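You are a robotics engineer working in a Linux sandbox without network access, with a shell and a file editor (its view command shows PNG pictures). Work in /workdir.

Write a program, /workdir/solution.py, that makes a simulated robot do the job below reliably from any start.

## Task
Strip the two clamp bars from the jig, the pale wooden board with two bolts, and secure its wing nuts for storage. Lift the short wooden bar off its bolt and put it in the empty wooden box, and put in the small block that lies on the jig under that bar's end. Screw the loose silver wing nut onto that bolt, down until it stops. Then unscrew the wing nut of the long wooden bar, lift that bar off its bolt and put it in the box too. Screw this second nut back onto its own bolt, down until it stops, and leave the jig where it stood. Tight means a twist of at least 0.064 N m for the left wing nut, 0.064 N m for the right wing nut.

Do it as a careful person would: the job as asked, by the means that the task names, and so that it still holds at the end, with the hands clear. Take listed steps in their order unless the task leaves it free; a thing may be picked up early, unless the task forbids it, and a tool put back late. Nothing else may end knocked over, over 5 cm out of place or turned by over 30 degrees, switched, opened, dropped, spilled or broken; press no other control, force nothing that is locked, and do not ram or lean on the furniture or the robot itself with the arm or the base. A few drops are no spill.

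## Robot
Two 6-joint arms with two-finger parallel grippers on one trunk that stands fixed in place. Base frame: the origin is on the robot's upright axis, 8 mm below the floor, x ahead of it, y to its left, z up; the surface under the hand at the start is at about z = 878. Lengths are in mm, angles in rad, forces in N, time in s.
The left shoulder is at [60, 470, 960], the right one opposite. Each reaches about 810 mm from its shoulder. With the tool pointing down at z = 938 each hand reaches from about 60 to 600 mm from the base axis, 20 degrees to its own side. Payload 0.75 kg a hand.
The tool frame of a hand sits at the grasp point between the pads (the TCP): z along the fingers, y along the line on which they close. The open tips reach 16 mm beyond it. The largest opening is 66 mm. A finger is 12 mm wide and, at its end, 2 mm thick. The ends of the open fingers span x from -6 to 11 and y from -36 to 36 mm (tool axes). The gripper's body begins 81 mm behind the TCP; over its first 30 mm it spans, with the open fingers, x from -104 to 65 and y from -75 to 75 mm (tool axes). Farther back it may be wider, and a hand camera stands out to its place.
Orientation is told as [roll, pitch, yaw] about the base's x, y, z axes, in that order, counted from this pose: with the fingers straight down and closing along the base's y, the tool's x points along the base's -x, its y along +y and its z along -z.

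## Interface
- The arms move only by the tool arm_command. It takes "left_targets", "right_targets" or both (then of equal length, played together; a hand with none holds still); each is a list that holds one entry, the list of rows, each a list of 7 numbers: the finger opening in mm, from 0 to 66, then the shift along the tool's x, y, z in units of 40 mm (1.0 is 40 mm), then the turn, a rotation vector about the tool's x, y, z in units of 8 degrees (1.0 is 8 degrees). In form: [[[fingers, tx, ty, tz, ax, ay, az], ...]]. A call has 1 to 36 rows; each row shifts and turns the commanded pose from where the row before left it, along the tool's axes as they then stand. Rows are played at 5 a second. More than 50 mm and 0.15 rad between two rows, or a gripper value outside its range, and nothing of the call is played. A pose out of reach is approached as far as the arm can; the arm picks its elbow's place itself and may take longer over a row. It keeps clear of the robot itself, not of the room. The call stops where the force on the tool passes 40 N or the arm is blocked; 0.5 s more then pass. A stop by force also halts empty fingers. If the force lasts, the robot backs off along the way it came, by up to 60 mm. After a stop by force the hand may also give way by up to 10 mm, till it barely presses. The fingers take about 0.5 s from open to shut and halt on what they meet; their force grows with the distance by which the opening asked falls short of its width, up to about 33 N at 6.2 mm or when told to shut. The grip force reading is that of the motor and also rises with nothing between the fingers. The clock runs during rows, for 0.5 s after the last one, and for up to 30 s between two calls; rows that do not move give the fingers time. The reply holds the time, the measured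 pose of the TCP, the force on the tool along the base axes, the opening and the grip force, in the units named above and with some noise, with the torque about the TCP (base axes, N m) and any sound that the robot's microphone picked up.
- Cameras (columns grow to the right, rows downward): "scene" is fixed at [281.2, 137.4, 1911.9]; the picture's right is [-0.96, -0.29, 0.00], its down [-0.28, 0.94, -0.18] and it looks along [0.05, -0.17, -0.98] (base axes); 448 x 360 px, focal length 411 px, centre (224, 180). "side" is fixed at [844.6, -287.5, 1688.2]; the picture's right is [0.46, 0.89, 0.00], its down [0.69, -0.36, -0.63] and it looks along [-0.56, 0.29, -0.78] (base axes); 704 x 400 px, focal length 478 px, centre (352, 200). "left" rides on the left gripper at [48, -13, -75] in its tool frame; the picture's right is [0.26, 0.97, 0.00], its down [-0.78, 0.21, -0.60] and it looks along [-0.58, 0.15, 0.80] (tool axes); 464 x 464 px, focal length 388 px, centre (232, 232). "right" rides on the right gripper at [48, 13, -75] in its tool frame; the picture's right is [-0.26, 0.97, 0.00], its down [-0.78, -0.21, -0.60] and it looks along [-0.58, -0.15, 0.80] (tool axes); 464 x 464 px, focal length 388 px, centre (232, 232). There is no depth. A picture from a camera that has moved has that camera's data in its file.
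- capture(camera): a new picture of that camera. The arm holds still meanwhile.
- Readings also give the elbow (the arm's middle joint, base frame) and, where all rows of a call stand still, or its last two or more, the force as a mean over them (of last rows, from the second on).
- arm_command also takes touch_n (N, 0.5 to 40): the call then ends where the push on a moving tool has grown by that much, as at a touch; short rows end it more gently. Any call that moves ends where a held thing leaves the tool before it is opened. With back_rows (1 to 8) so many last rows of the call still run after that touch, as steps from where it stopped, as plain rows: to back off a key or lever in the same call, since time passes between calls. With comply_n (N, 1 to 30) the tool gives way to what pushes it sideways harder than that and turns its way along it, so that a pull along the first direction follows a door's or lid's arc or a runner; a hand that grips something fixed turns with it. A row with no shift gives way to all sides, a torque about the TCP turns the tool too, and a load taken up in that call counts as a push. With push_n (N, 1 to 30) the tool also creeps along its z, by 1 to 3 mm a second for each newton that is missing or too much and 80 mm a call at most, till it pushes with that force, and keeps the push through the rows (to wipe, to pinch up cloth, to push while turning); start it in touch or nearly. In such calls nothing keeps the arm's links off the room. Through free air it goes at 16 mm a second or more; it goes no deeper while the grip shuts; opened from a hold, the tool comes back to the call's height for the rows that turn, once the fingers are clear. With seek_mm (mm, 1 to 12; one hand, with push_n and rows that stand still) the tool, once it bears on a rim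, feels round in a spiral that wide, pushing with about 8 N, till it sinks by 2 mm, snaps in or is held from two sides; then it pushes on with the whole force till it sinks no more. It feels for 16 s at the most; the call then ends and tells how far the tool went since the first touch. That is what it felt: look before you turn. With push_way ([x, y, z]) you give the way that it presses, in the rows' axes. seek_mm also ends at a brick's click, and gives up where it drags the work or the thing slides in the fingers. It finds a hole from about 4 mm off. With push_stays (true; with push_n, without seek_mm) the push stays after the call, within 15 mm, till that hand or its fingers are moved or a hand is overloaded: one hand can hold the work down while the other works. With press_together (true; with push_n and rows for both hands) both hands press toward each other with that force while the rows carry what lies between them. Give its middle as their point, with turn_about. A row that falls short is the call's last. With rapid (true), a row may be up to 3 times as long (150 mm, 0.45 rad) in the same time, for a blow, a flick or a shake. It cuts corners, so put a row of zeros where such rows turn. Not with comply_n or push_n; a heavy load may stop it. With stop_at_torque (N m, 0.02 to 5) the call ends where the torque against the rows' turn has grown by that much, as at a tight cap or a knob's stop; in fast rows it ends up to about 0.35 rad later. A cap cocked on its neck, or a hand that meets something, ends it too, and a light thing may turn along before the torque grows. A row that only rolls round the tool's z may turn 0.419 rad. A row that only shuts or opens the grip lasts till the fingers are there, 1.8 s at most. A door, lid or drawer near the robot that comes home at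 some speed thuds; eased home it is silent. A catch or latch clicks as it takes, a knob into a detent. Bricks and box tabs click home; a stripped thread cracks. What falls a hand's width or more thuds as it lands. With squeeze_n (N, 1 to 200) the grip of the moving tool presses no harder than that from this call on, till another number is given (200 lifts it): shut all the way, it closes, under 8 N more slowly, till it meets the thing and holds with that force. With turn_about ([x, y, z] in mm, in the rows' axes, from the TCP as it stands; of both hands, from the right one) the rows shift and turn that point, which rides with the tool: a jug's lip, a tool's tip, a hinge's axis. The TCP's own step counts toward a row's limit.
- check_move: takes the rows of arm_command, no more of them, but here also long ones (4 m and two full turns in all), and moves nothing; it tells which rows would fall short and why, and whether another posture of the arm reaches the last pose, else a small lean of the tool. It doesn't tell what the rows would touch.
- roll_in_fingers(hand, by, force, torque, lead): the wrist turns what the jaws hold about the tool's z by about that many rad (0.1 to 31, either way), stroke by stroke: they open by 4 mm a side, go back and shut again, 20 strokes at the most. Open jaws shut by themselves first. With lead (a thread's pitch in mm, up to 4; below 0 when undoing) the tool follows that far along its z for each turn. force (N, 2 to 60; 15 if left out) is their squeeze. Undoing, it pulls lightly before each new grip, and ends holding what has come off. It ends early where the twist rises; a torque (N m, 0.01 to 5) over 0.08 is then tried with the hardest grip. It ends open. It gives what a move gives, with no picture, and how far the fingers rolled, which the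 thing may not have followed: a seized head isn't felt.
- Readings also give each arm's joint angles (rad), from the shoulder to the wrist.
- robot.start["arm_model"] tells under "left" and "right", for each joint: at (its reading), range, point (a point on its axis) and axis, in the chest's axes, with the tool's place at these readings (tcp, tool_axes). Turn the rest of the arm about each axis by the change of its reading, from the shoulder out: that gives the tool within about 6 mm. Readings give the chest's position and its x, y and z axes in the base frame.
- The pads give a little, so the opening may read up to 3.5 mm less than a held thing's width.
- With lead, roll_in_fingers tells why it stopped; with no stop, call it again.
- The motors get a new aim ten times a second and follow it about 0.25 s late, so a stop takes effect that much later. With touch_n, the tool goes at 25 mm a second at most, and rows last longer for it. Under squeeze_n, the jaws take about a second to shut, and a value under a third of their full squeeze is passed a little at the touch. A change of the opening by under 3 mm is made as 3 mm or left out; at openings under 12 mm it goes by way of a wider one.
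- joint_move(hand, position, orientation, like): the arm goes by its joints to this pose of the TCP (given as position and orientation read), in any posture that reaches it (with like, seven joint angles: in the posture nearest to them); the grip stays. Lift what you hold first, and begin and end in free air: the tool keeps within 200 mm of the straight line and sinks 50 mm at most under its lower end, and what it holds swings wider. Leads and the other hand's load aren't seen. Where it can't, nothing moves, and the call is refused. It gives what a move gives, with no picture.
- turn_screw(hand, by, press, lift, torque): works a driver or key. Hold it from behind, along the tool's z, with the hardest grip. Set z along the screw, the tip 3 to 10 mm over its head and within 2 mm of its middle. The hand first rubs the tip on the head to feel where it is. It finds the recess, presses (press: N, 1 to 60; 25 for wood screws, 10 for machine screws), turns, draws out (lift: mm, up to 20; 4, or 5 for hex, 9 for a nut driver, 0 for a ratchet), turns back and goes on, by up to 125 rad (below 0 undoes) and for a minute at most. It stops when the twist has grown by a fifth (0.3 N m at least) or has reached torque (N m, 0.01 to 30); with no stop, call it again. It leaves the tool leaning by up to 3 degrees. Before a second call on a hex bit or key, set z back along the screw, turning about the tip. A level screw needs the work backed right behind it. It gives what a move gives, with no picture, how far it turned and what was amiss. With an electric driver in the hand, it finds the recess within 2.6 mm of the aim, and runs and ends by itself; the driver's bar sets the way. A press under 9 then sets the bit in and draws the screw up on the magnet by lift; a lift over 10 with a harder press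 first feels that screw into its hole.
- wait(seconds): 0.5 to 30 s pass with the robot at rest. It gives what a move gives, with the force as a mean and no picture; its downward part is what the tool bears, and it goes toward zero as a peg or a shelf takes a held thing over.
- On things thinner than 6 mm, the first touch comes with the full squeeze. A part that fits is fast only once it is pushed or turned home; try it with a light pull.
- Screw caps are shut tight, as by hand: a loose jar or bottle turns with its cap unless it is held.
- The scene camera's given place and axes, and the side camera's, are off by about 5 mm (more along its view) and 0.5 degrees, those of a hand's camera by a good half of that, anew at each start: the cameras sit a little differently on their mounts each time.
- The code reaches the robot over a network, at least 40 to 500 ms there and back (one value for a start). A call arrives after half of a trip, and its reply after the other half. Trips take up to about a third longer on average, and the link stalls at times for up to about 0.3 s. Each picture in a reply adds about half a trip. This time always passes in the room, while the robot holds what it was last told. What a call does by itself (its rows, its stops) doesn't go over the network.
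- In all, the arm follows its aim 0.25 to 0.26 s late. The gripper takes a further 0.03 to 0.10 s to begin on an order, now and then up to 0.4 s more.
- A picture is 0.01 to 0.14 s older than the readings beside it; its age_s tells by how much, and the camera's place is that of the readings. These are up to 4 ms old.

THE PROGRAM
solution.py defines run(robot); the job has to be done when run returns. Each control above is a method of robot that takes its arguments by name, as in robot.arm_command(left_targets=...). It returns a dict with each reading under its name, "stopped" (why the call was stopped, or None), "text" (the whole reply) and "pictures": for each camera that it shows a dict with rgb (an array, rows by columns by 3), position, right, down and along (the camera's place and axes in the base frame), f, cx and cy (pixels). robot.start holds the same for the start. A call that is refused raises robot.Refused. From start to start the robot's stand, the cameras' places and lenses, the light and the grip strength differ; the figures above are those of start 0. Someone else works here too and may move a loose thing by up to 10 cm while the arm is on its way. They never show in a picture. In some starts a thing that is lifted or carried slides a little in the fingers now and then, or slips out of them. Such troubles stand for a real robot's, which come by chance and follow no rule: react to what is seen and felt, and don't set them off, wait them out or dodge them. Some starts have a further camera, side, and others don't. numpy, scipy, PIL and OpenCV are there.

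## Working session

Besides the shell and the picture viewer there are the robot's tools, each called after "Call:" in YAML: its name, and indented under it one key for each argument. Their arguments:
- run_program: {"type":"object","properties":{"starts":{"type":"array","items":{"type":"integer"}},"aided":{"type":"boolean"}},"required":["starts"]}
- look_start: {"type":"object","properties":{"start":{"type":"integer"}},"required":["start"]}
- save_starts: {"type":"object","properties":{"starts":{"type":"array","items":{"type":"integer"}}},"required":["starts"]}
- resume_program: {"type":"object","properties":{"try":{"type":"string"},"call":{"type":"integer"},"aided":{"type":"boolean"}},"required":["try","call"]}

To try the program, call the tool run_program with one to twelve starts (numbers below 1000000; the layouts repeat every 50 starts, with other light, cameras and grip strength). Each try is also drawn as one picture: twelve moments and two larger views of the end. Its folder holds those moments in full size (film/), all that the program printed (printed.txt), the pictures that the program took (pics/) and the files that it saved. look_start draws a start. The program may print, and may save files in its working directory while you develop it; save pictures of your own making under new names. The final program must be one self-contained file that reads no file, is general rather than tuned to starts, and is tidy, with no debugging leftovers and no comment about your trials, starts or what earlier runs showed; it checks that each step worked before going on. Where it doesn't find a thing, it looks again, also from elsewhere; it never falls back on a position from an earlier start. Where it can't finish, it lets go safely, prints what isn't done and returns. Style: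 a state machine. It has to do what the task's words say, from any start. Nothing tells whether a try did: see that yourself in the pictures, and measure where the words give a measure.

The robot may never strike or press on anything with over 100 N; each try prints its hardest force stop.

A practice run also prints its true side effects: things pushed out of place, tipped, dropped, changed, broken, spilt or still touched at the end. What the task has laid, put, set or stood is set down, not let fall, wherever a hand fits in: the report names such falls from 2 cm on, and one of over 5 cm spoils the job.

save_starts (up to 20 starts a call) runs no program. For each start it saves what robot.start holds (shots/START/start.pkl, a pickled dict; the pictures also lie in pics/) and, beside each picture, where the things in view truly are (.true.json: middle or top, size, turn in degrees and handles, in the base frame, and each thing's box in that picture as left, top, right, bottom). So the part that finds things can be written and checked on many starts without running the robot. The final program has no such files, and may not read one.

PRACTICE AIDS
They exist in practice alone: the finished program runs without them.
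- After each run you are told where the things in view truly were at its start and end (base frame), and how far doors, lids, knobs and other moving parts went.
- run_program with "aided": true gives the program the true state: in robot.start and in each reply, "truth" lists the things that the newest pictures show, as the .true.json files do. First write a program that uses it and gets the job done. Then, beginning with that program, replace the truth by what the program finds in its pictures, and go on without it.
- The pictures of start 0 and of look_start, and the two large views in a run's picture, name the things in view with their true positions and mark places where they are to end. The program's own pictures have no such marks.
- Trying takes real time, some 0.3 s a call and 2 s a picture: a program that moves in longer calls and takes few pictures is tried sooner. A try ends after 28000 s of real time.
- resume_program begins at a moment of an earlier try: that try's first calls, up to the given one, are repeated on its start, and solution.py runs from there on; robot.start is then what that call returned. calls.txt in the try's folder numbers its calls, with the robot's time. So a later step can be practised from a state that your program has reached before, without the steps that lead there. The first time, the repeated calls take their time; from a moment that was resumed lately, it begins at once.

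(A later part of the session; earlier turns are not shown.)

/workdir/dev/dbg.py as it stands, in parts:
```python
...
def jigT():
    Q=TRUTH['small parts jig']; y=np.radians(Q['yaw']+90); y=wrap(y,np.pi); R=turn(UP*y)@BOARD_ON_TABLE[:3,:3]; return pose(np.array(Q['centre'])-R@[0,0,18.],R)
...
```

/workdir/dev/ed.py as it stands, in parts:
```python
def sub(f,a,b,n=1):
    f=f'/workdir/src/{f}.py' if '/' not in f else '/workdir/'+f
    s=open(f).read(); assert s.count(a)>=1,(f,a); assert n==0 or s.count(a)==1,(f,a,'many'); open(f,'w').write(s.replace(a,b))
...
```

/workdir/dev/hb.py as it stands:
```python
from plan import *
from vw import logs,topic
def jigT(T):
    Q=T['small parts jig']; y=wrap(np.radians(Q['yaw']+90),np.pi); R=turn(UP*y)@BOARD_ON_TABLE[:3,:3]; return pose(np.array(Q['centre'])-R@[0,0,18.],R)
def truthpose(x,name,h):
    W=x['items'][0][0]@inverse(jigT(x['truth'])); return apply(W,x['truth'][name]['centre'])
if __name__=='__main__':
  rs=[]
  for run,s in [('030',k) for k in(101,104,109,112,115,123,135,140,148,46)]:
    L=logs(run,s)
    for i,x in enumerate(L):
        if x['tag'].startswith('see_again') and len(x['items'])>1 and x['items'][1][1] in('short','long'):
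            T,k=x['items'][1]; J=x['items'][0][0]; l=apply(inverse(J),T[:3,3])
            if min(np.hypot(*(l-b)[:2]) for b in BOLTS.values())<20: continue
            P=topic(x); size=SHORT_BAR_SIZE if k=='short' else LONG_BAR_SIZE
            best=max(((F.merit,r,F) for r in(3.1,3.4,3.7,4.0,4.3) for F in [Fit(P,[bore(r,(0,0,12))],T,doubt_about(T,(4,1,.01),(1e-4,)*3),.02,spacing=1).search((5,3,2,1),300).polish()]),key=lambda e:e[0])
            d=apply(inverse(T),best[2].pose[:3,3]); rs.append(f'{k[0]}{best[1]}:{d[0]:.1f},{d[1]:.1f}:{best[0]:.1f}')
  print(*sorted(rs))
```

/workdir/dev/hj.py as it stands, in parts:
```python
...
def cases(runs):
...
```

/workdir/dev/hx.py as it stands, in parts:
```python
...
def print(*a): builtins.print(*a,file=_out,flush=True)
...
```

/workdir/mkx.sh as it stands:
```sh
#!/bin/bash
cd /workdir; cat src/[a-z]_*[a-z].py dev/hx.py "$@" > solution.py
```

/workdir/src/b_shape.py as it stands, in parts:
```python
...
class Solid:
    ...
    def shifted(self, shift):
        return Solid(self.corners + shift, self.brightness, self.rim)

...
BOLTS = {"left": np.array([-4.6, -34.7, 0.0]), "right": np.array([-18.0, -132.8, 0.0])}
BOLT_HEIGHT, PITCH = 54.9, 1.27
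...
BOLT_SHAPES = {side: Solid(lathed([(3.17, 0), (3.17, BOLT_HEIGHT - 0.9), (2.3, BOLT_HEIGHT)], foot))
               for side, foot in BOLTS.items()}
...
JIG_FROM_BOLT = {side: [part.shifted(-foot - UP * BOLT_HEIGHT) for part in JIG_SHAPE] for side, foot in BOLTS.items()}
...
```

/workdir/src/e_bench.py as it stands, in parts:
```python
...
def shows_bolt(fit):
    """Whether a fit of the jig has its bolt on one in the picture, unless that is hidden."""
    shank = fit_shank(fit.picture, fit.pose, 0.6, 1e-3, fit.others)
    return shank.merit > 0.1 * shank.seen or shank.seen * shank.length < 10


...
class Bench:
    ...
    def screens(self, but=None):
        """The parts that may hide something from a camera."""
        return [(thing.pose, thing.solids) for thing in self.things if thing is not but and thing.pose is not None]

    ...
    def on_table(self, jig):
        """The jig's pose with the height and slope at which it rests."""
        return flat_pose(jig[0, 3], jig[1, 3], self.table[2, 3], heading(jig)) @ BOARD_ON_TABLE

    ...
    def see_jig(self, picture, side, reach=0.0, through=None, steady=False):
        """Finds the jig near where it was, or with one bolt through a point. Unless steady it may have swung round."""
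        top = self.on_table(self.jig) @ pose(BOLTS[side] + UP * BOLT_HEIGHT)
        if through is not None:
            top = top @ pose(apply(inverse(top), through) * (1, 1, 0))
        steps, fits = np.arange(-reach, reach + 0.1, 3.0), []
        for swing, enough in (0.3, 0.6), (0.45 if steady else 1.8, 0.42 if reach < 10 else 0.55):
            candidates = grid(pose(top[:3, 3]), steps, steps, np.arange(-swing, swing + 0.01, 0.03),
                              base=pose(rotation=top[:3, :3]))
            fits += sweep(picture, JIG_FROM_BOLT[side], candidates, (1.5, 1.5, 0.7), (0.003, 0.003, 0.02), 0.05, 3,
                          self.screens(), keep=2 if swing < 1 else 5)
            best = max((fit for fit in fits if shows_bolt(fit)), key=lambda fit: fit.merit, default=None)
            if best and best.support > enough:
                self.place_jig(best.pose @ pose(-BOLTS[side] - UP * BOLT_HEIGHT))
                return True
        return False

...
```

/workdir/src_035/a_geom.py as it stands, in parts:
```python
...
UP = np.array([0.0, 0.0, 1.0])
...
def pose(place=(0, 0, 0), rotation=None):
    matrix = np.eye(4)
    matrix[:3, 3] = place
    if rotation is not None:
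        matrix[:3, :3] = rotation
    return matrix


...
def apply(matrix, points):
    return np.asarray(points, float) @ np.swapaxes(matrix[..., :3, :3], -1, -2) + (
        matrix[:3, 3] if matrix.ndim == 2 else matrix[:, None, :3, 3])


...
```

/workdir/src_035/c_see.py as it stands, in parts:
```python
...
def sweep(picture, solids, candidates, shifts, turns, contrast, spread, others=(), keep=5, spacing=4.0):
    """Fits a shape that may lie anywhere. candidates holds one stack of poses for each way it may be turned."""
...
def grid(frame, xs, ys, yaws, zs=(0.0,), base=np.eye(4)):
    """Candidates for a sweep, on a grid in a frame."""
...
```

```bash
cd /workdir && cat src/a_geom.py src/b_shape.py src/d_arm.py
```

```text
import copy
from collections import Counter
from enum import Enum
from itertools import cycle

import cv2
import numpy as np
from scipy.ndimage import map_coordinates
from scipy.spatial import ConvexHull
from scipy.spatial.transform import Rotation

# ---------------------------------------------------------------- geometry
# Lengths are in mm and angles in rad. A pose is a 4 x 4 matrix.

UP = np.array([0.0, 0.0, 1.0])
SIDES = np.array([(1, 0), (-1, 0), (0, 1), (0, -1)])


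def unit(vector):
    return vector / np.maximum(np.linalg.norm(vector, axis=-1, keepdims=True), 1e-12)


def wrap(angle, period=2 * np.pi):
    return (angle + period / 2) % period - period / 2


def turn(vector):
    return Rotation.from_rotvec(vector).as_matrix()


def turn_vector(rotation):
    return Rotation.from_matrix(rotation).as_rotvec()


def pose(place=(0, 0, 0), rotation=None):
    matrix = np.eye(4)
    matrix[:3, 3] = place
    if rotation is not None:
        matrix[:3, :3] = rotation
    return matrix


def flat_pose(x, y, z, yaw=0.0):
    return pose((x, y, z), turn(UP * yaw))


def inverse(matrix):
    return pose(-matrix[:3, :3].T @ matrix[:3, 3], matrix[:3, :3].T)


def apply(matrix, points):
    return np.asarray(points, float) @ np.swapaxes(matrix[..., :3, :3], -1, -2) + (
        matrix[:3, 3] if matrix.ndim == 2 else matrix[:, None, :3, 3])


def raised(matrix, height):
    return pose(UP * height) @ matrix


def heading(matrix):
    return np.arctan2(matrix[1, 0], matrix[0, 0])


def nudged(matrix, steps):
    """The pose after a step (shift, turn about its origin) in base axes; steps may be a stack."""
    steps = np.asarray(steps, float)
    result = np.tile(matrix, steps.shape[:-1] + (1, 1))
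    result[..., :3, :3] = turn(steps[..., 3:]) @ matrix[:3, :3]
    result[..., :3, 3] += steps[..., :3]
    return result


def gap(points, place, corners):
    """How near a set of points comes to the upright block round some corners that are given in a frame."""
    local = apply(inverse(place), points)
    return np.maximum(corners.min(0) - local, local - corners.max(0)).max(-1).min(-1)


def step_between(start, end):
    return np.r_[end[:3, 3] - start[:3, 3], turn_vector(end[:3, :3] @ start[:3, :3].T)]


# ---------------------------------------------------------------- shapes

class Solid:
    """A convex part of a thing, with the edges by which a camera can know it.

    brightness is +1 where the part is brighter than what lies around it, -1 where darker and
    0 where either may be. With rim only the edges of its top count.
    """

    def __init__(self, corners, brightness=0, rim=False):
        self.corners = np.asarray(corners, float)
        self.brightness, self.rim = brightness, rim
        hull = ConvexHull(self.corners)
        self.planes = np.unique(hull.equations.round(6), axis=0)
        ends, normals = [], []
        for face, neighbours in enumerate(hull.neighbors):
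            for corner, other in enumerate(neighbours):
                pair = hull.equations[[face, other], :3]
                wanted = not rim or pair[:, 2].max() > 0.9
                if wanted and other > face and pair[0] @ pair[1] < 0.9995:
                    ends.append(np.delete(hull.simplices[face], corner))
                    normals.append(pair[np.argsort(pair[:, 2])])
        self.ends = np.array(ends, int).reshape(-1, 2)
        self.normals = np.array(normals).reshape(-1, 2, 3)
        self.sharp = (self.normals[:, 0] * self.normals[:, 1]).sum(1) < 0.6

    def shifted(self, shift):
        return Solid(self.corners + shift, self.brightness, self.rim)

    def edges_seen(self, eye):
        facing = (self.normals * (eye - self.corners[self.ends[:, 0]])[:, None]).sum(2) > 0
        return np.flatnonzero((facing[:, 0] != facing[:, 1]) | (facing.all(1) & self.sharp))

    def hides(self, points, eye):
        near = points @ self.planes[:, :3].T + self.planes[:, 3] + 0.05
        rate = (eye - points) @ self.planes[:, :3].T
        share = -near / np.where(abs(rate) < 1e-9, 1e-9, rate)
        enter = np.where(rate < 0, share, 0).max(1).clip(0)
        leave = np.where(rate >= 0, share, 1).min(1).clip(max=1)
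        return enter < leave


class Strokes:
    """Edges that are given one by one: start, end, and the way out of the part that they bound."""

    def __init__(self, strokes, brightness):
        strokes = np.asarray(strokes, float)
        self.corners = strokes[:, :2].reshape(-1, 3)
        self.ends = np.arange(len(self.corners)).reshape(-1, 2)
        self.normals = strokes[:, 2:]
        self.brightness = brightness

    def edges_seen(self, eye):
        return range(len(self.ends))

    def hides(self, points, eye):
        return np.zeros(len(points), bool)


def cuboid(centre, size):
    signs = np.array([[x, y, z] for x in (-1, 1) for y in (-1, 1) for z in (-1, 1)])
    return np.asarray(centre, float) + signs * np.asarray(size) / 2


def lathed(profile, centre=(0, 0, 0), sides=20):
    angles = np.arange(sides) * 2 * np.pi / sides
    return np.array([[radius * np.cos(a), radius * np.sin(a), z]
                     for radius, z in profile for a in angles]) + centre


def bore(radius, centre):
    ring = lathed([(radius, 0)], sides=12)
    return Strokes(np.stack([ring + centre, np.roll(ring, 1, 0) + centre, ring], 1), brightness=-1)


class Outline:
    """Points along the edges of a thing that can be seen from one place, in the thing's frame."""

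    def __init__(self, solids, eye, spacing, others=()):
        rows = []
        for number, solid in enumerate(solids):
            for edge in solid.edges_seen(eye):
                first, last = solid.ends[edge]
                start, end = solid.corners[first], solid.corners[last]
                span = np.linalg.norm(np.cross(end - start, unit(eye - start)))
                count = max(1, round(span / spacing))
                for share in (np.arange(count) + 0.5) / count:
                    rows.append([*(start + share * (end - start)), *unit(end - start),
                                 *solid.normals[edge, 0], solid.brightness, min(1, span / spacing),
                                 number, first, last, share])
        rows = np.array(rows).reshape(-1, 15)
        for solid in solids:
            rows = rows[~solid.hides(rows[:, :3], eye)]
        for relation, other in others:
            for solid in other:
                rows = rows[~solid.hides(apply(relation, rows[:, :3]), apply(relation, eye))]
        self.rows = rows
        self.points, self.tangents, outward = rows[:, :3], rows[:, 3:6], rows[:, 6:9]
        self.tangents *= np.sign((np.cross(self.tangents, outward) * (self.points - eye)).sum(1))[:, None]
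        self.brightness, self.weights = rows[:, 9], rows[:, 10]


# The jig's frame lies in the middle of the board's top: x away from the robot, y to its left.
# The board rests on its near edge and on a runner, so it slopes.
BOARD_SIZE = np.array([185.0, 356.0, 9.0])
BOARD_ON_TABLE = pose((0, 0, 16.8), turn([0, -np.radians(4.6), 0]))
BOLTS = {"left": np.array([-4.6, -34.7, 0.0]), "right": np.array([-18.0, -132.8, 0.0])}
BOLT_HEIGHT, PITCH = 54.9, 1.27
THREAD_TOP, THREAD_END = 54.0, 27.5     # the heights between which a nut runs
BOARD = Solid(cuboid((0, 0, -BOARD_SIZE[2] / 2), BOARD_SIZE), brightness=1, rim=True)
BOARD_EDGES = [cuboid(np.r_[side * BOARD_SIZE[:2], -BOARD_SIZE[2]] / 2, np.where(np.r_[side, 0] == 0, BOARD_SIZE, 4))
               for side in SIDES]
BOLT_SHAPES = {side: Solid(lathed([(3.17, 0), (3.17, BOLT_HEIGHT - 0.9), (2.3, BOLT_HEIGHT)], foot))
               for side, foot in BOLTS.items()}
SHANK = [Solid(lathed([(3.17, -40), (3.17, -0.9), (2.3, 0)]))]       # the upper part of a bolt, from its top
JIG_SHAPE = [BOARD, *BOLT_SHAPES.values()]
JIG_FROM_BOLT = {side: [part.shifted(-foot - UP * BOLT_HEIGHT) for part in JIG_SHAPE] for side, foot in BOLTS.items()}

# The frames of the loose things lie in the middle of their undersides.
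BOX_SIZE, BOX_WALL, BOX_FLOOR = np.array([140.0, 240.0, 60.0]), 7.0, 5.0
BOX_SHAPE = [Solid(cuboid(np.r_[side * (BOX_SIZE[:2] - BOX_WALL) / 2, BOX_SIZE[2] / 2],
                          np.where(np.r_[side, 0] == 0, BOX_SIZE, BOX_WALL)), brightness=1, rim=True)
             for side in SIDES]
SHORT_BAR_SIZE = np.array([104.8, 27.0, 12.0])
LONG_BAR_SIZE = np.array([171.5, 27.0, 12.0])
BLOCK_SIZE = np.array([36.0, 21.0, 14.0])
NUT_SIZE, NUT_HUB = np.array([29.4, 17.4, 16.0]), 12.0
WING = [(6.1, 1.5), (10.4, 4.1), (14.7, 11.4), (14.4, 14.5), (13.3, 15.9), (10.0, 14.9), (4.8, 8.6)]
NUT_SHAPE = [Solid(lathed([(8.7, 0.6), (8.7, 1.4)]), rim=True), Solid(lathed([(6.5, 1.4), (4.55, 8.5)]))] + [
    Solid([(side * radius, y, z) for radius, z in WING for y in (-1.0, 1.0)]) for side in (-1, 1)]
NUT_BORE = bore(3.1, (0, 0, 8.5))
TOPPLED = pose((0, -8.0, 8.3), turn([-np.radians(118), 0, 0]))      # a nut that rests on its rim and its wings
PERCHED = pose((-8.3, 0, 7.3), turn([0, np.radians(61), 0]))        # one that rests on its rim and one wing
NUT_FACES = [(NUT_SIZE, NUT_SHAPE + [NUT_BORE])] + [
    (np.array(size), [Solid(apply(lie, part.corners)) for part in NUT_SHAPE])
    for size, lie in (((29.4, 22.0, 16.0), TOPPLED), ((24.0, 17.4, 27.0), PERCHED))]


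def slab_faces(size, drilled=False):
    """The size and shape of a slab as it lies flat, and as it stands on its edge. A hole counts threefold."""
    faces = [(sides, [Solid(cuboid((0, 0, sides[2] / 2), sides))]) for sides in (size, size[[0, 2, 1]])]
    if drilled:
        faces[0][1].extend([bore(3.75, UP * size[2])] * 3)
    return faces


# The gripper, in the tool's frame.
FINGERTIP = 16.0
FROM_FINGERTIP = pose((-3, 0, -FINGERTIP))      # the tool's frame, from the middle of the shut fingertips
TURNING_HAND = 110.0                            # how far from its axis the gripper's body reaches


def finger_edges(opening):
    strokes = []
    for side in (-1, 1):
        back, front, outer = (np.array([x, side * (opening / 2 + y), FINGERTIP])
                              for x, y in ((-1.7, 0.05), (8.0, 0.0), (8.05, 2.35)))
        inner_way, outer_way = np.array([-0.364, side * 0.101, -1]), np.array([0.204, side * 0.429, -1])
        strokes += [(back + (1.4, 0, 0), front - (1.4, 0, 0), (0, -side, 0)),
                    (back + 1.5 * inner_way, back + 45 * inner_way, (0, -side, 0)),
                    (outer + 1.5 * outer_way, outer + 22 * outer_way, (1, side, 1))]
    return [Strokes(strokes, brightness=-1)]


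def finger_bodies(opening):
    blade = [(-2.7, -1, 17), (9, -1, 17), (9, 3.4, 17), (-28, 5.5, -55), (24, 5.5, -55), (24, 34, -55), (-28, 34, -55)]
    root = [(14, 10, -8), (28, 4, -40), (30, 40, -30), (0, 40, -30)]
    return [(np.array(part) + (0, opening / 2, 0)) * (1, side, 1) for side in (-1, 1) for part in (blade, root)]


def hand_points(opening):
    """Points on the fingers and on the front of the gripper's body, to judge its clearance by."""
    fingers = [(x, side * (opening / 2 + y), FINGERTIP - back) for back in (0, 6, 13, 21, 30, 40, 50, 62)
               for x in np.linspace(-1.7 - 0.364 * back, 8 + 0.204 * back, 2 + back // 18)
               for y in (0.1 * back, 2.35 + 0.43 * back) for side in (-1, 1)]
    rail = [(x, y, -76) for x in (-30, 30) for y in range(-80, 81, 20)]
    ends = [(x, y, -68) for x in (-110, -92, -74, 52, 70) for y in (-27, -9, 9, 27)]
    return np.array(fingers + rail + ends, float)


def camera_mount(side):
    mirror = 1 if side == "right" else -1
    axes = np.array([[-0.2565 * mirror, 0.9665, 0], [-0.7757, -0.205 * mirror, -0.5968],
                     [-0.577, -0.1535 * mirror, 0.802]]).T
    return pose((48, 13 * mirror, -75), Rotation.from_matrix(axes).as_matrix())


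# ---------------------------------------------------------------- arms

JOINTS = [0, 1, 3, 4, 5, 6]
TOOL_DOWN = np.diag([-1.0, 1.0, -1.0])
WRIST = np.array([0.0, 0.0, -200.0])        # the wrist's centre in the tool's frame
EASY_REACH, FULL_REACH = 580.0, 597.0       # from the shoulder to the wrist's centre
ROLL_LIMIT = 2.9
OPEN = 66.0
ROW_SHIFT, ROW_TURN, ROWS_PER_CALL = 40.0, np.radians(8), 36
FRICTION = np.array([0.002, 0.019, 0.005, 0, 0, 0])     # how far a joint's aim must lead it before it moves


class Setback(Exception):
    """A step did not work out; the state machine decides how to go on."""


class Missing(Setback):
    """A thing is not where it was thought to be, and has to be looked for."""

    def __init__(self, thing, message):
        super().__init__(message)
        self.thing = thing


class Chain:
    """The kinematics of one arm."""

    def __init__(self, model, chest):
        self.rest = np.array(model["at"])[JOINTS]
        self.points = np.array(model["point"])[JOINTS] + chest
        self.axes = unit(np.array(model["axis"])[JOINTS])
        self.tool = pose(np.array(model["tcp"]) + chest,
                         Rotation.from_matrix(np.array(model["tool_axes"]).T).as_matrix())

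    def forward(self, joints):
        """The tool's pose, and how it moves with each joint."""
        link, points, axes = np.eye(4), [], []
        for point, axis, rotation in zip(self.points, self.axes, turn(self.axes * (joints - self.rest)[:, None])):
            points.append(apply(link, point))
            axes.append(link[:3, :3] @ axis)
            link = link @ pose(point - rotation @ point, rotation)
        tool = link @ self.tool
        return tool, np.vstack([np.cross(axes, tool[:3, 3] - points).T, np.transpose(axes)])

    def solve(self, target, joints):
        """The joint angles near the given ones that bring the tool closest to the target."""
        joints = np.array(joints, float)
        for _ in range(40):
            tool, slopes = self.forward(joints)
            change = np.linalg.solve(slopes, step_between(tool, target))
            joints += change * min(1.0, 0.3 / max(abs(change).max(), 1e-9))
            joints[2] = max(joints[2], 0.3)
            if abs(change).max() < 1e-5:
                break
        return joints


class Arm:
    """Moves one hand to true poses, in spite of its readings' errors and its joints' friction."""

    def __init__(self, robot, side):
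        start = robot.start
        self.robot, self.side = robot, side
        self.mirror = 1 if side == "left" else -1
        self.chain = Chain(start["arm_model"][side], np.array(start["chest position"]))
        self.read(start)
        self.forget_errors()
        self.aim_axes = self.reading[:3, :3]
        self.slack = np.zeros(6)            # where each joint's aim stands within its friction, -1 to 1
        self.asked_opening = OPEN
        self.told_mount = inverse(self.reading) @ Picture(start["pictures"][side]).camera
        self.mount = camera_mount(side)
        self.mount_spread = np.diag([3.0, 3.0, 3.0, 0.004, 0.004, 0.004]) ** 2

    def forget_errors(self):
        """Takes the errors of the six joint readings, and of the arm's place, as unknown."""
        self.errors = np.zeros(9)
        spread = np.diag(np.r_[np.radians([1.5, 1.0, 1.0, 3.5, 3.0, 2.5]), 10, 10, 10]) ** 2
        tip = np.c_[self.chain.forward(self.joints)[1][:3], np.zeros((3, 3))]
        self.error_spread = np.linalg.inv(np.linalg.inv(spread) + tip.T @ tip / 8.0 ** 2)

    def read(self, reply):
        self.reading = pose(reply[self.side + "_position"],
                            Rotation.from_euler("xyz", reply[self.side + "_orientation"]).as_matrix() @ TOOL_DOWN)
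        self.joints = self.chain.solve(self.reading, np.array(reply[self.side + "_joint angles"])[JOINTS])
        self.force = np.array(reply[self.side + "_wrist_force"])
        self.twist = np.array(reply[self.side + "_moment"]) @ self.reading[:3, 2]
        self.opening = reply[self.side + "_opening"]
        self.reply = reply

    def tool_at(self, joints):
        return pose(self.errors[6:]) @ self.chain.forward(joints + self.errors[:6])[0]

    @property
    def tool(self):
        return self.tool_at(self.joints)

    @property
    def shoulder(self):
        return self.chain.points[1] + self.errors[6:]

    @property
    def spin(self):
        """How far the last joint has turned the tool clockwise."""
        return -self.mirror * self.joints[5]

    @property
    def downward(self):
        """The way down, in the tool's axes."""
        return (-self.reading[2, :3]).tolist()

    def stretch(self, tools):
        return np.linalg.norm(tools[..., :3, 3] + tools[..., :3, :3] @ WRIST - self.shoulder, axis=-1)

    def outward(self, point):
        return unit((point - self.shoulder) * (1, 1, 0))

    def roll_for(self, tools):
        """About where the last joint stands for these poses of the tool."""
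        outward = self.outward(tools[..., :3, 3] + tools[..., :3, :3] @ WRIST)
        across = np.cross(UP, outward)
        angle = np.arctan2(-(tools[..., :3, 0] * across).sum(-1), (tools[..., :3, 1] * across).sum(-1))
        return wrap(self.mirror * angle - self.errors[5])

    def reaches(self, tools, rise):
        """Whether the arm takes these poses with ease, and can rise from them."""
        inward = -(tools[..., :3, 2] * self.outward(tools[..., :3, 3])).sum(-1)
        return ((self.stretch(raised(tools, rise)) < EASY_REACH + 5) & (inward < 0.5)
                & (abs(self.roll_for(tools)) < ROLL_LIMIT - 0.5))

    def joints_for(self, target):
        outward = self.outward(apply(target, WRIST))
        guess = np.array([-self.mirror * np.arctan2(outward[1], outward[0]), 0.4, 1.1, 0, 1.5, self.roll_for(target)])
        joints = self.chain.solve(pose(-self.errors[6:]) @ target, guess + self.errors[:6]) - self.errors[:6]
        joints[5] = np.clip(wrap(joints[5]), -ROLL_LIMIT, ROLL_LIMIT)
        return joints

    def upright(self, point, spin=0.0, axis=UP):
        """The tool's pose at a point, pointing against an axis, with about this spin."""
        across = unit(np.cross(axis, self.outward(point)))
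        level = pose(point, np.column_stack([np.cross(axis, across), across, -axis]))
        return level @ flat_pose(0, 0, 0, spin - self.mirror * self.errors[5])

    def leaned(self, tool, pivot=None, reach=EASY_REACH):
        """The pose, leaned toward the shoulder about a point by as much as the arm's reach asks."""
        pivot = tool[:3, 3] if pivot is None else pivot
        axis = np.cross(self.outward(pivot), UP)
        for angle in np.radians(np.arange(0, 60, 0.5)):
            result = pose(pivot, turn(axis * angle)) @ pose(-pivot) @ tool
            if self.stretch(result) <= reach:
                break
        return result

    def send(self, rows, **options):
        """Plays rows of (opening, shift, turn), in mm and rad. Tells why they were stopped, if they were."""
        for first in range(0, len(rows), ROWS_PER_CALL):
            part = np.array(rows[first:first + ROWS_PER_CALL], float)
            scaled = part / np.r_[1, [ROW_SHIFT] * 3, [ROW_TURN] * 3]
            self.read(self.robot.arm_command(**{self.side + "_targets": [scaled.tolist()]}, **options))
            self.asked_opening = part[-1, 0]
            for row in part:
                self.aim_axes = self.aim_axes @ turn(row[4:])
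            if self.reply["stopped"] or "out of reach" in self.reply["text"]:
                self.aim_axes = self.reading[:3, :3]
                self.slack[:] = 0
                return self.reply["stopped"] or "out of reach"
        return None

    def follow(self, path, opening=None, rest=1, **options):
        """Leads the joints along a path, each ahead by its friction."""
        opening = self.asked_opening if opening is None else opening
        start, slack, last, aims = self.joints, self.slack.copy(), self.joints, []
        for joints in path:
            wanted = np.where(abs(joints - last) > 1e-4, np.sign(joints - last), slack)
            if abs(wanted - slack)[1] > 0.5:
                aims.append(last + (wanted - self.slack) * FRICTION)
            slack, last = wanted, joints
            aims.append(joints + (slack - self.slack) * FRICTION)
        lag = self.aim_axes @ self.reading[:3, :3].T
        rows, before = [], self.chain.forward(start)[0]
        for aim in aims:
            step = step_between(before, self.chain.forward(aim)[0])
            parts = int(max(np.linalg.norm(step[:3]) / ROW_SHIFT, np.linalg.norm(step[3:]) / ROW_TURN)) + 1
            for part in [step / parts] * parts:
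                rows.append([opening, *(part[:3] @ lag @ before[:3, :3]), *(part[3:] @ before[:3, :3])])
                before = nudged(before, part)
        stopped = self.send(rows + [[opening] + [0] * 6] * rest, **options)
        if not stopped:
            moved = self.joints - start
            stuck = self.slack + (aims[-1] - self.joints) / np.maximum(FRICTION, 1e-3)
            self.slack = np.where(abs(moved) > 0.02, slack, np.clip(stuck, -1, 1))
        return stopped

    def path(self, start, goal, pace, rate=0.12):
        """Joint angles that take the wrist along a straight line, by at most pace mm and rate rad a step."""
        before, after = (self.chain.forward(joints)[0] for joints in (start, goal))
        first, last = apply(before, WRIST), apply(after, WRIST)
        swing = abs(goal - start)
        shift = max(np.linalg.norm(last - first), np.linalg.norm((after - before)[:3, 3]))
        angle = np.hypot(swing[5] + swing[0], 1.2 * np.linalg.norm((after - before)[:3, 2]))
        count = int(max(shift / pace, angle / rate)) + 1
        path = []
        for share in np.arange(1, count + 1) / count:
            joints = start + share * (goal - start)
            tool = self.chain.forward(joints)[0]
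            tool[:3, 3] += first + share * (last - first) - apply(tool, WRIST)
            path.append(self.chain.solve(tool, joints))
        return path

    def move(self, target, opening=None, pace=35.0, **options):
        """Goes straight to a true pose."""
        return self.follow(self.path(self.joints, self.joints_for(target), pace), opening, **options)

    def lower(self, target, sideways=0.8):
        """Comes down the last stretch to a pose, and corrects what the fingertips are still off by."""
        for _ in range(3):
            if self.move(target, pace=8.0) or (self.tool - target)[2, 3] < 1.5:
                break
        self.ease()
        tip = apply(target, UP * FINGERTIP)
        for _ in range(2):
            if np.hypot(*apply(inverse(self.tool), tip)[:2]) > sideways:
                self.trim(tip, FINGERTIP)

    def ease(self):
        """Takes back most of the lead that the shoulder's aim has, so that the hand does not creep on."""
        change = np.zeros(6)
        change[1] = -0.6 * self.slack[1] * FRICTION[1]
        step = inverse(self.chain.forward(self.joints)[0]) @ self.chain.forward(self.joints + change)[0]
        self.send([[self.asked_opening, *step[:3, 3], *turn_vector(step[:3, :3])]])
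        self.slack[1] *= 0.4

    def settle(self, target, sideways, lengthways, tries):
        """Corrects the tool's pose until it is within these distances of the target."""
        for _ in range(tries):
            miss = step_between(self.tool, target)
            local = miss[:3] @ target[:3, :3]
            if np.hypot(*local[:2]) < sideways and abs(local[2]) < lengthways and np.linalg.norm(miss[3:]) < 0.03:
                return
            if np.linalg.norm(miss[:3]) > 8 or np.linalg.norm(miss[3:]) > 0.022:
                stopped = self.move(target, pace=15.0)
            else:
                weights, free, change = np.array([1, 1, 1, 40, 40, 100.0]), [0, 2, 3, 4, 5], np.zeros(6)
                slopes = self.chain.forward(self.joints + self.errors[:6])[1][:, free]
                change[free] = np.linalg.lstsq(slopes * weights[:, None], miss * weights, rcond=None)[0]
                stopped = self.follow([self.joints + change])
            if stopped:
                return

    def trim(self, point, reach):
        """Brings the tool's axis onto a point that lies this far beyond the TCP, by the joints that do not stick."""
        tool = self.tool
        slopes = self.chain.forward(self.joints + self.errors[:6])[1][:, [0, 3, 4]]
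        shifts = tool[:3, :2].T @ (slopes[:3] + np.cross(slopes[3:].T, tool[:3, 2] * reach).T)
        miss = apply(inverse(tool), point)[:2]
        change = np.zeros(6)
        change[[0, 3, 4]] = np.linalg.lstsq(np.vstack([shifts, 30 * slopes[3:]]), np.r_[miss, 0, 0, 0], rcond=None)[0]
        self.follow([self.joints + change], rest=0)

    def dip_row(self, depth, opening):
        """A row that moves the aim along the tool's axis by the elbow alone, which sticks less than the shoulder."""
        tool, slopes = self.chain.forward(self.joints)
        change = np.zeros(6)
        change[2:] = np.linalg.solve(np.vstack([tool[:3, 2] @ slopes[:3, 2:], slopes[3:, 2:]]), [depth, 0, 0, 0])
        return [opening, *(tool[:3, :3].T @ slopes[:3] @ change), 0, 0, 0]

    def roll_rows(self, angle, opening, advance=0.0, rate=0.41):
        """Rows that turn the tool about its own axis; above 0 is clockwise as seen from behind it."""
        count = int(abs(angle) / rate) + 1
        return [[opening, 0, 0, advance / count, 0, 0, angle / count]] * count

    def grip(self, opening, squeeze=200.0):
        self.send([[opening] + [0] * 6] * 2, squeeze_n=squeeze)

    def look(self):
        """A picture from this hand, with the camera at its true pose and the fingers masked."""
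        picture = Picture(self.robot.capture(camera=self.side)["pictures"][self.side])
        self.reading = picture.camera @ inverse(self.told_mount)
        self.joints = self.chain.solve(self.reading, self.joints)
        return self.place_camera(picture)

    def place_camera(self, picture):
        picture.camera = self.tool @ self.mount
        picture.covered[:] = 0
        for body in finger_bodies(self.opening):
            picture.cover(apply(self.tool, body))
        return picture

    def calibrate_mount(self, picture):
        """Finds how the camera sits on the hand, from the fingers that it shows."""
        picture.covered[:] = 0
        tool = self.tool
        lever = doubt_about(tool, np.ones(3), np.ones(3), pose(picture.camera[:3, 3], tool[:3, :3]))
        fit = Fit(picture, finger_edges(self.opening), tool, lever @ np.linalg.cholesky(self.mount_spread), 0.04)
        fit.search((5, 3, 2, 1), 600).polish()
        if fit.support > 0.5:
            self.mount = inverse(fit.pose) @ picture.camera
            spread = np.linalg.solve(lever, np.linalg.solve(lever, fit.spread).T)
            self.mount_spread = spread + np.diag([0.2, 0.2, 0.2, 5e-4, 5e-4, 5e-4]) ** 2
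        self.place_camera(picture)
        return fit.support > 0.5

    def calibrate_joints(self, picture, solids, landmark):
        """Finds the errors of the joint readings, from a thing whose pose is taken as known."""
        def effect():
            lever = doubt_about(landmark, np.ones(3), np.ones(3), pose(self.tool[:3, 3]))
            return -lever @ np.c_[self.chain.forward(self.joints + self.errors[:6])[1], np.eye(6)[:, :3]]

        noise = np.diag([1.0, 1.0, 1.0, 0.003, 0.003, 0.004]) ** 2
        doubt = np.linalg.cholesky(effect() @ self.error_spread @ effect().T + 4 * noise)
        best = Fit(picture, solids, landmark, doubt, 0.08)
        for share in 1.0, 1.0, 0.5, 0.25:
            fit = Fit(picture, solids, best.pose, share * doubt, 0.08).search((12, 8, 5, 3, 2, 1), 2000)
            best = max(best, fit.polish((5, 3, 2, 1.5)), key=lambda fit: fit.merit)
        fit = Fit(picture, solids, best.pose, doubt, 0.08).polish()
        if fit.support < 0.5 or fit.seen < 0.3:
            return False
        seen, prior = inverse(picture.camera) @ fit.pose, self.errors
        for _ in range(3):
            slopes = effect()
            gain = self.error_spread @ slopes.T @ np.linalg.inv(slopes @ self.error_spread @ slopes.T + noise + fit.spread)
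            miss = step_between(landmark, self.tool @ self.mount @ seen)
            self.errors = prior + gain @ (miss + slopes @ (self.errors - prior))
        self.error_spread = self.error_spread - gain @ slopes @ self.error_spread
        self.place_camera(picture)
        return True

    def facing(self, point, distance, axes):
        """A pose with about these axes, from which the camera has a point in the clear part of its picture."""
        sight = apply(self.mount, distance * unit(np.array([0.0, -0.28, 1.0])))
        return self.leaned(pose(point, axes) @ pose(-sight), point)

    def view_pose(self, point, distance, bearing=None):
        """A pose for looking down at a point, along a bearing or else away from the shoulder."""
        if bearing is None:
            return self.facing(point, distance, self.upright(point)[:3, :3])
        ahead = TOOL_DOWN @ self.mount[:3, 2]
        return self.facing(point, distance, turn(UP * (bearing - np.arctan2(ahead[1], ahead[0]))) @ TOOL_DOWN)

    @property
    def parked(self):
        return self.upright(self.shoulder + (220, -self.mirror * 110, 150))
```

```bash
cd /workdir && cat dev/hj.py && ls runs | grep -E "^03[3-8]" | tr '\n' ' '
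```

```text
from hb import *
def cases(runs):
    for d in sorted(sum((glob.glob(f'/workdir/runs/{r}*') for r in runs),[])):
        run,s=d.split('/')[-1].split('_start')
        try: L=logs(run,s); TR=pickle.load(open(d+'/trace.pkl','rb'))
        except Exception: continue
        for i,x in enumerate(L[:-1]):
            if x['tag'].startswith('jig') and L[i+1]['tag'].startswith('held'):
                e=[e for e in TR if e['n']<=int(x['tag'].split(' c')[1])][-1]
                b=Bench(); b.jig=e['jig']; b.home=L[0]['items'][0][0]; b.table=b.home@inverse(BOARD_ON_TABLE)
                for t in b.things: t.pose=e['things'][t.name]
                N=L[i+1]['items'][1][0]; side=min(BOLTS,key=lambda k:np.linalg.norm(b.bolt(k,60)[:3,3]-N[:3,3]))
                b.nuts[side].pose=N; b.nuts[side].held=np.eye(4)
                yield f'{run}:{s}:{i}',b,topic(x),side,x
def boltfit(b,P,side,jig,sh=(.01,)*3):
    top=jig@pose(BOLTS[side]+UP*BOLT_HEIGHT)
    return Fit(P,[BOLT_SHAPES[side].shifted(-BOLTS[side]-UP*BOLT_HEIGHT)],top,doubt_about(top,sh,(1e-4,)*3),.05,b.screens())
def variant(b,P,side,w,tilt,dz=.7,reach=9):
    top=b.on_table(b.jig)@pose(BOLTS[side]+UP*BOLT_HEIGHT); steps=np.arange(-reach,reach+.1,3.)
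    so=JIG_FROM_BOLT[side]+[BOLT_SHAPES[side].shifted(-BOLTS[side]-UP*BOLT_HEIGHT)]*(w-1)
    F=sweep(P,so,grid(pose(top[:3,3]),steps,steps,np.arange(-.3,.31,.03),base=pose(rotation=top[:3,:3])),(1.5,1.5,dz),(tilt,tilt,.02),.05,3,b.screens(),keep=2)[0]
    return F,F.pose@pose(-BOLTS[side]-UP*BOLT_HEIGHT)
if __name__=='__main__':
  V=[(1,.003),(4,.003),(4,.012),(8,.012)]; A=[]
  for name,b,P,side,x in cases(sys.argv[1:]):
    out=[]; row=[]; T=x['truth']; tr=np.array(T[side+' wing nut']['centre'])-apply(jigT(T),BOLTS[side]+UP*BOLT_HEIGHT)
    for v in V:
        F,J=variant(b,P,side,*v); B=boltfit(b,P,side,J).polish(); e=b.nuts[side].middle-F.pose[:3,3]-tr
        tl=np.degrees(np.linalg.norm(J[:3,2]-b.on_table(J)[:3,2]))
        out.append(f's{F.support:.2f} b{B.support:.2f} t{tl:.1f} e{e[0]:.0f},{e[1]:.0f},{e[2]:.0f}'); row.append([F.support,B.support,tl,np.hypot(*e[:2]),abs(e[2])])
    A.append(row)
    if min(r[1] for r in row)<.5 or max(r[3] for r in row)>3.5: print(name,side[0],' | '.join(out))
  A=np.array(A); print(len(A)); np.set_printoptions(precision=2); print(A.mean(0)); print(np.median(A,0)); print(A.min(0)[:,:2]); print(A.max(0)[:,2:])
033_start1 033_start11 033_start16 033_start27 033_start31 033_start4 033_start46 034_start1 034_start11 034_start16 034_start27 034_start31 034_start4 034_start46 035_start1 035_start27 035_start306 035_start308 035_start313 035_start319 035_start321 035_start324 035_start4 037_start313 037_start319 037_start325 038_start322 038_start325 
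```

```bash
cd /workdir/dev && cat > hj5.py <<'E'
from hj import *
A=[]; names=[]
for name,b,P,side,x in cases(sys.argv[1:]):
    T=x['truth']; tr=np.array(T[side+' wing nut']['centre'])-apply(jigT(T),BOLTS[side]+UP*BOLT_HEIGHT)
    if T[side+' wing nut']['tilt']>9 or '35:313' in name: continue
    top=b.on_table(b.jig)@pose(BOLTS[side]+UP*BOLT_HEIGHT); steps=np.arange(-9,9.1,3.); row=[]; txt=[]
    for w in (1,2):
        so=JIG_FROM_BOLT[side]+[BOLT_SHAPES[side].shifted(-BOLTS[side]-UP*BOLT_HEIGHT)]*(w-1)
        Fs=sweep(P,so,grid(pose(top[:3,3]),steps,steps,np.arange(-.3,.31,.03),base=pose(rotation=top[:3,:3])),(1.5,1.5,.7),(.003,.003,.02),.05,3,b.screens(),keep=4)
        E=[np.hypot(*(b.nuts[side].middle-F.pose[:3,3]-tr)[:2]) for F in Fs]; D=[np.linalg.norm((F.pose-top)[:3,3]) for F in Fs]
        for k in (0,.003,.006,.012): row.append(E[np.argmax([F.merit-k*d for F,d in zip(Fs,D)])])
        txt.append(' '.join(f'{F.merit:.3f}/d{d:.0f}/e{e:.0f}' for F,d,e in zip(Fs,D,E)))
    A.append(row)
    if max(row)>3: print(name,' | '.join(txt))
A=np.array(A); np.set_printoptions(precision=2,suppress=True); print(len(A),A.mean(0),A.max(0))
E
time python hj5.py 029 030 031 032 035 037 038
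```

```text
029:7:120 0.067/d4/e6 0.063/d3/e4 0.058/d6/e5 0.032/d9/e4 | 0.076/d3/e4 0.070/d6/e5 0.047/d8/e4 0.033/d7/e3
029:7:122 0.052/d1/e5 0.052/d3/e2 0.050/d8/e5 0.038/d9/e13 | 0.062/d2/e3 0.060/d1/e5 0.058/d8/e5 0.035/d4/e1
029:7:125 0.059/d3/e6 0.059/d2/e2 0.058/d7/e5 0.045/d9/e12 | 0.073/d3/e1 0.069/d2/e5 0.044/d8/e5 0.037/d3/e1
029:7:127 0.052/d1/e4 0.051/d7/e5 0.043/d6/e8 0.034/d5/e3 | 0.074/d2/e5 0.063/d5/e4 0.048/d6/e4 0.043/d2/e3
030:112:75 0.136/d0/e1 0.136/d3/e3 0.128/d4/e4 0.080/d5/e5 | 0.150/d4/e3 0.148/d2/e2 0.133/d4/e4 0.085/d6/e5
035:306:83 0.157/d3/e3 0.157/d2/e2 0.152/d1/e1 0.133/d7/e6 | 0.176/d2/e1 0.174/d4/e4 0.169/d1/e1 0.130/d7/e7
035:306:85 0.149/d1/e1 0.138/d5/e4 0.129/d4/e5 0.110/d3/e4 | 0.165/d3/e4 0.161/d1/e2 0.118/d3/e4 0.103/d6/e5
037:325:32 0.130/d1/e3 0.129/d2/e3 0.083/d8/e11 0.068/d6/e4 | 0.140/d1/e4 0.140/d1/e2 0.117/d3/e4 0.096/d8/e10
038:325:34 0.124/d1/e3 0.124/d1/e2 0.121/d1/e4 0.080/d7/e10 | 0.139/d1/e3 0.138/d1/e3 0.136/d1/e2 0.093/d7/e10
038:325:49 0.123/d1/e3 0.122/d1/e2 0.079/d10/e12 0.050/d7/e9 | 0.135/d1/e3 0.095/d8/e10 0.082/d2/e2 0.058/d7/e10
136 [1.15 1.1  1.1  1.1  1.12 1.08 1.1  1.1 ] [5.62 5.59 5.21 5.21 4.64 4.64 5.26 5.26]
real	4m2.497s
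user	3m58.730s
sys	0m5.948s
```

```bash
cd /workdir && cp -r src src_038 && cd dev && cat > p8.py <<'E'
from ed import *
sub('e_bench',"""self.screens(), keep=2 if swing < 1 else 5)
            best = max((fit for fit in fits if shows_bolt(fit)), key=lambda fit: fit.merit, default=None)
""","""self.screens(), keep=3 if swing < 1 else 5)
            fits.sort(key=lambda fit: 0.003 * min(np.linalg.norm((fit.pose - top)[:3, 3]), 8) - fit.merit)
            best = next(filter(shows_bolt, fits), None)
""")
E
cat ed.py; python p8.py; cd ..; diff -r src src_038; ./mkx.sh dev/dbg.py; python -c "import solution"; rm -f out.txt
```

```text
def sub(f,a,b,n=1):
    f=f'/workdir/src/{f}.py' if '/' not in f else '/workdir/'+f
    s=open(f).read(); assert s.count(a)>=1,(f,a); assert n==0 or s.count(a)==1,(f,a,'many'); open(f,'w').write(s.replace(a,b))
def cut(f,a,z,b):
    f=f'/workdir/src/{f}.py' if '/' not in f else '/workdir/'+f
    s=open(f).read(); i=s.index(a); j=len(s) if z is None else s.index(z,i+1); open(f,'w').write(s[:i]+b+s[j:])
diff -r src/e_bench.py src_038/e_bench.py
173,175c173,174
<                           self.screens(), keep=3 if swing < 1 else 5)
<             fits.sort(key=lambda fit: 0.003 * min(np.linalg.norm((fit.pose - top)[:3, 3]), 8) - fit.merit)
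<             best = next(filter(shows_bolt, fits), None)
---
>                           self.screens(), keep=2 if swing < 1 else 5)
>             best = max((fit for fit in fits if shows_bolt(fit)), key=lambda fit: fit.merit, default=None)
```

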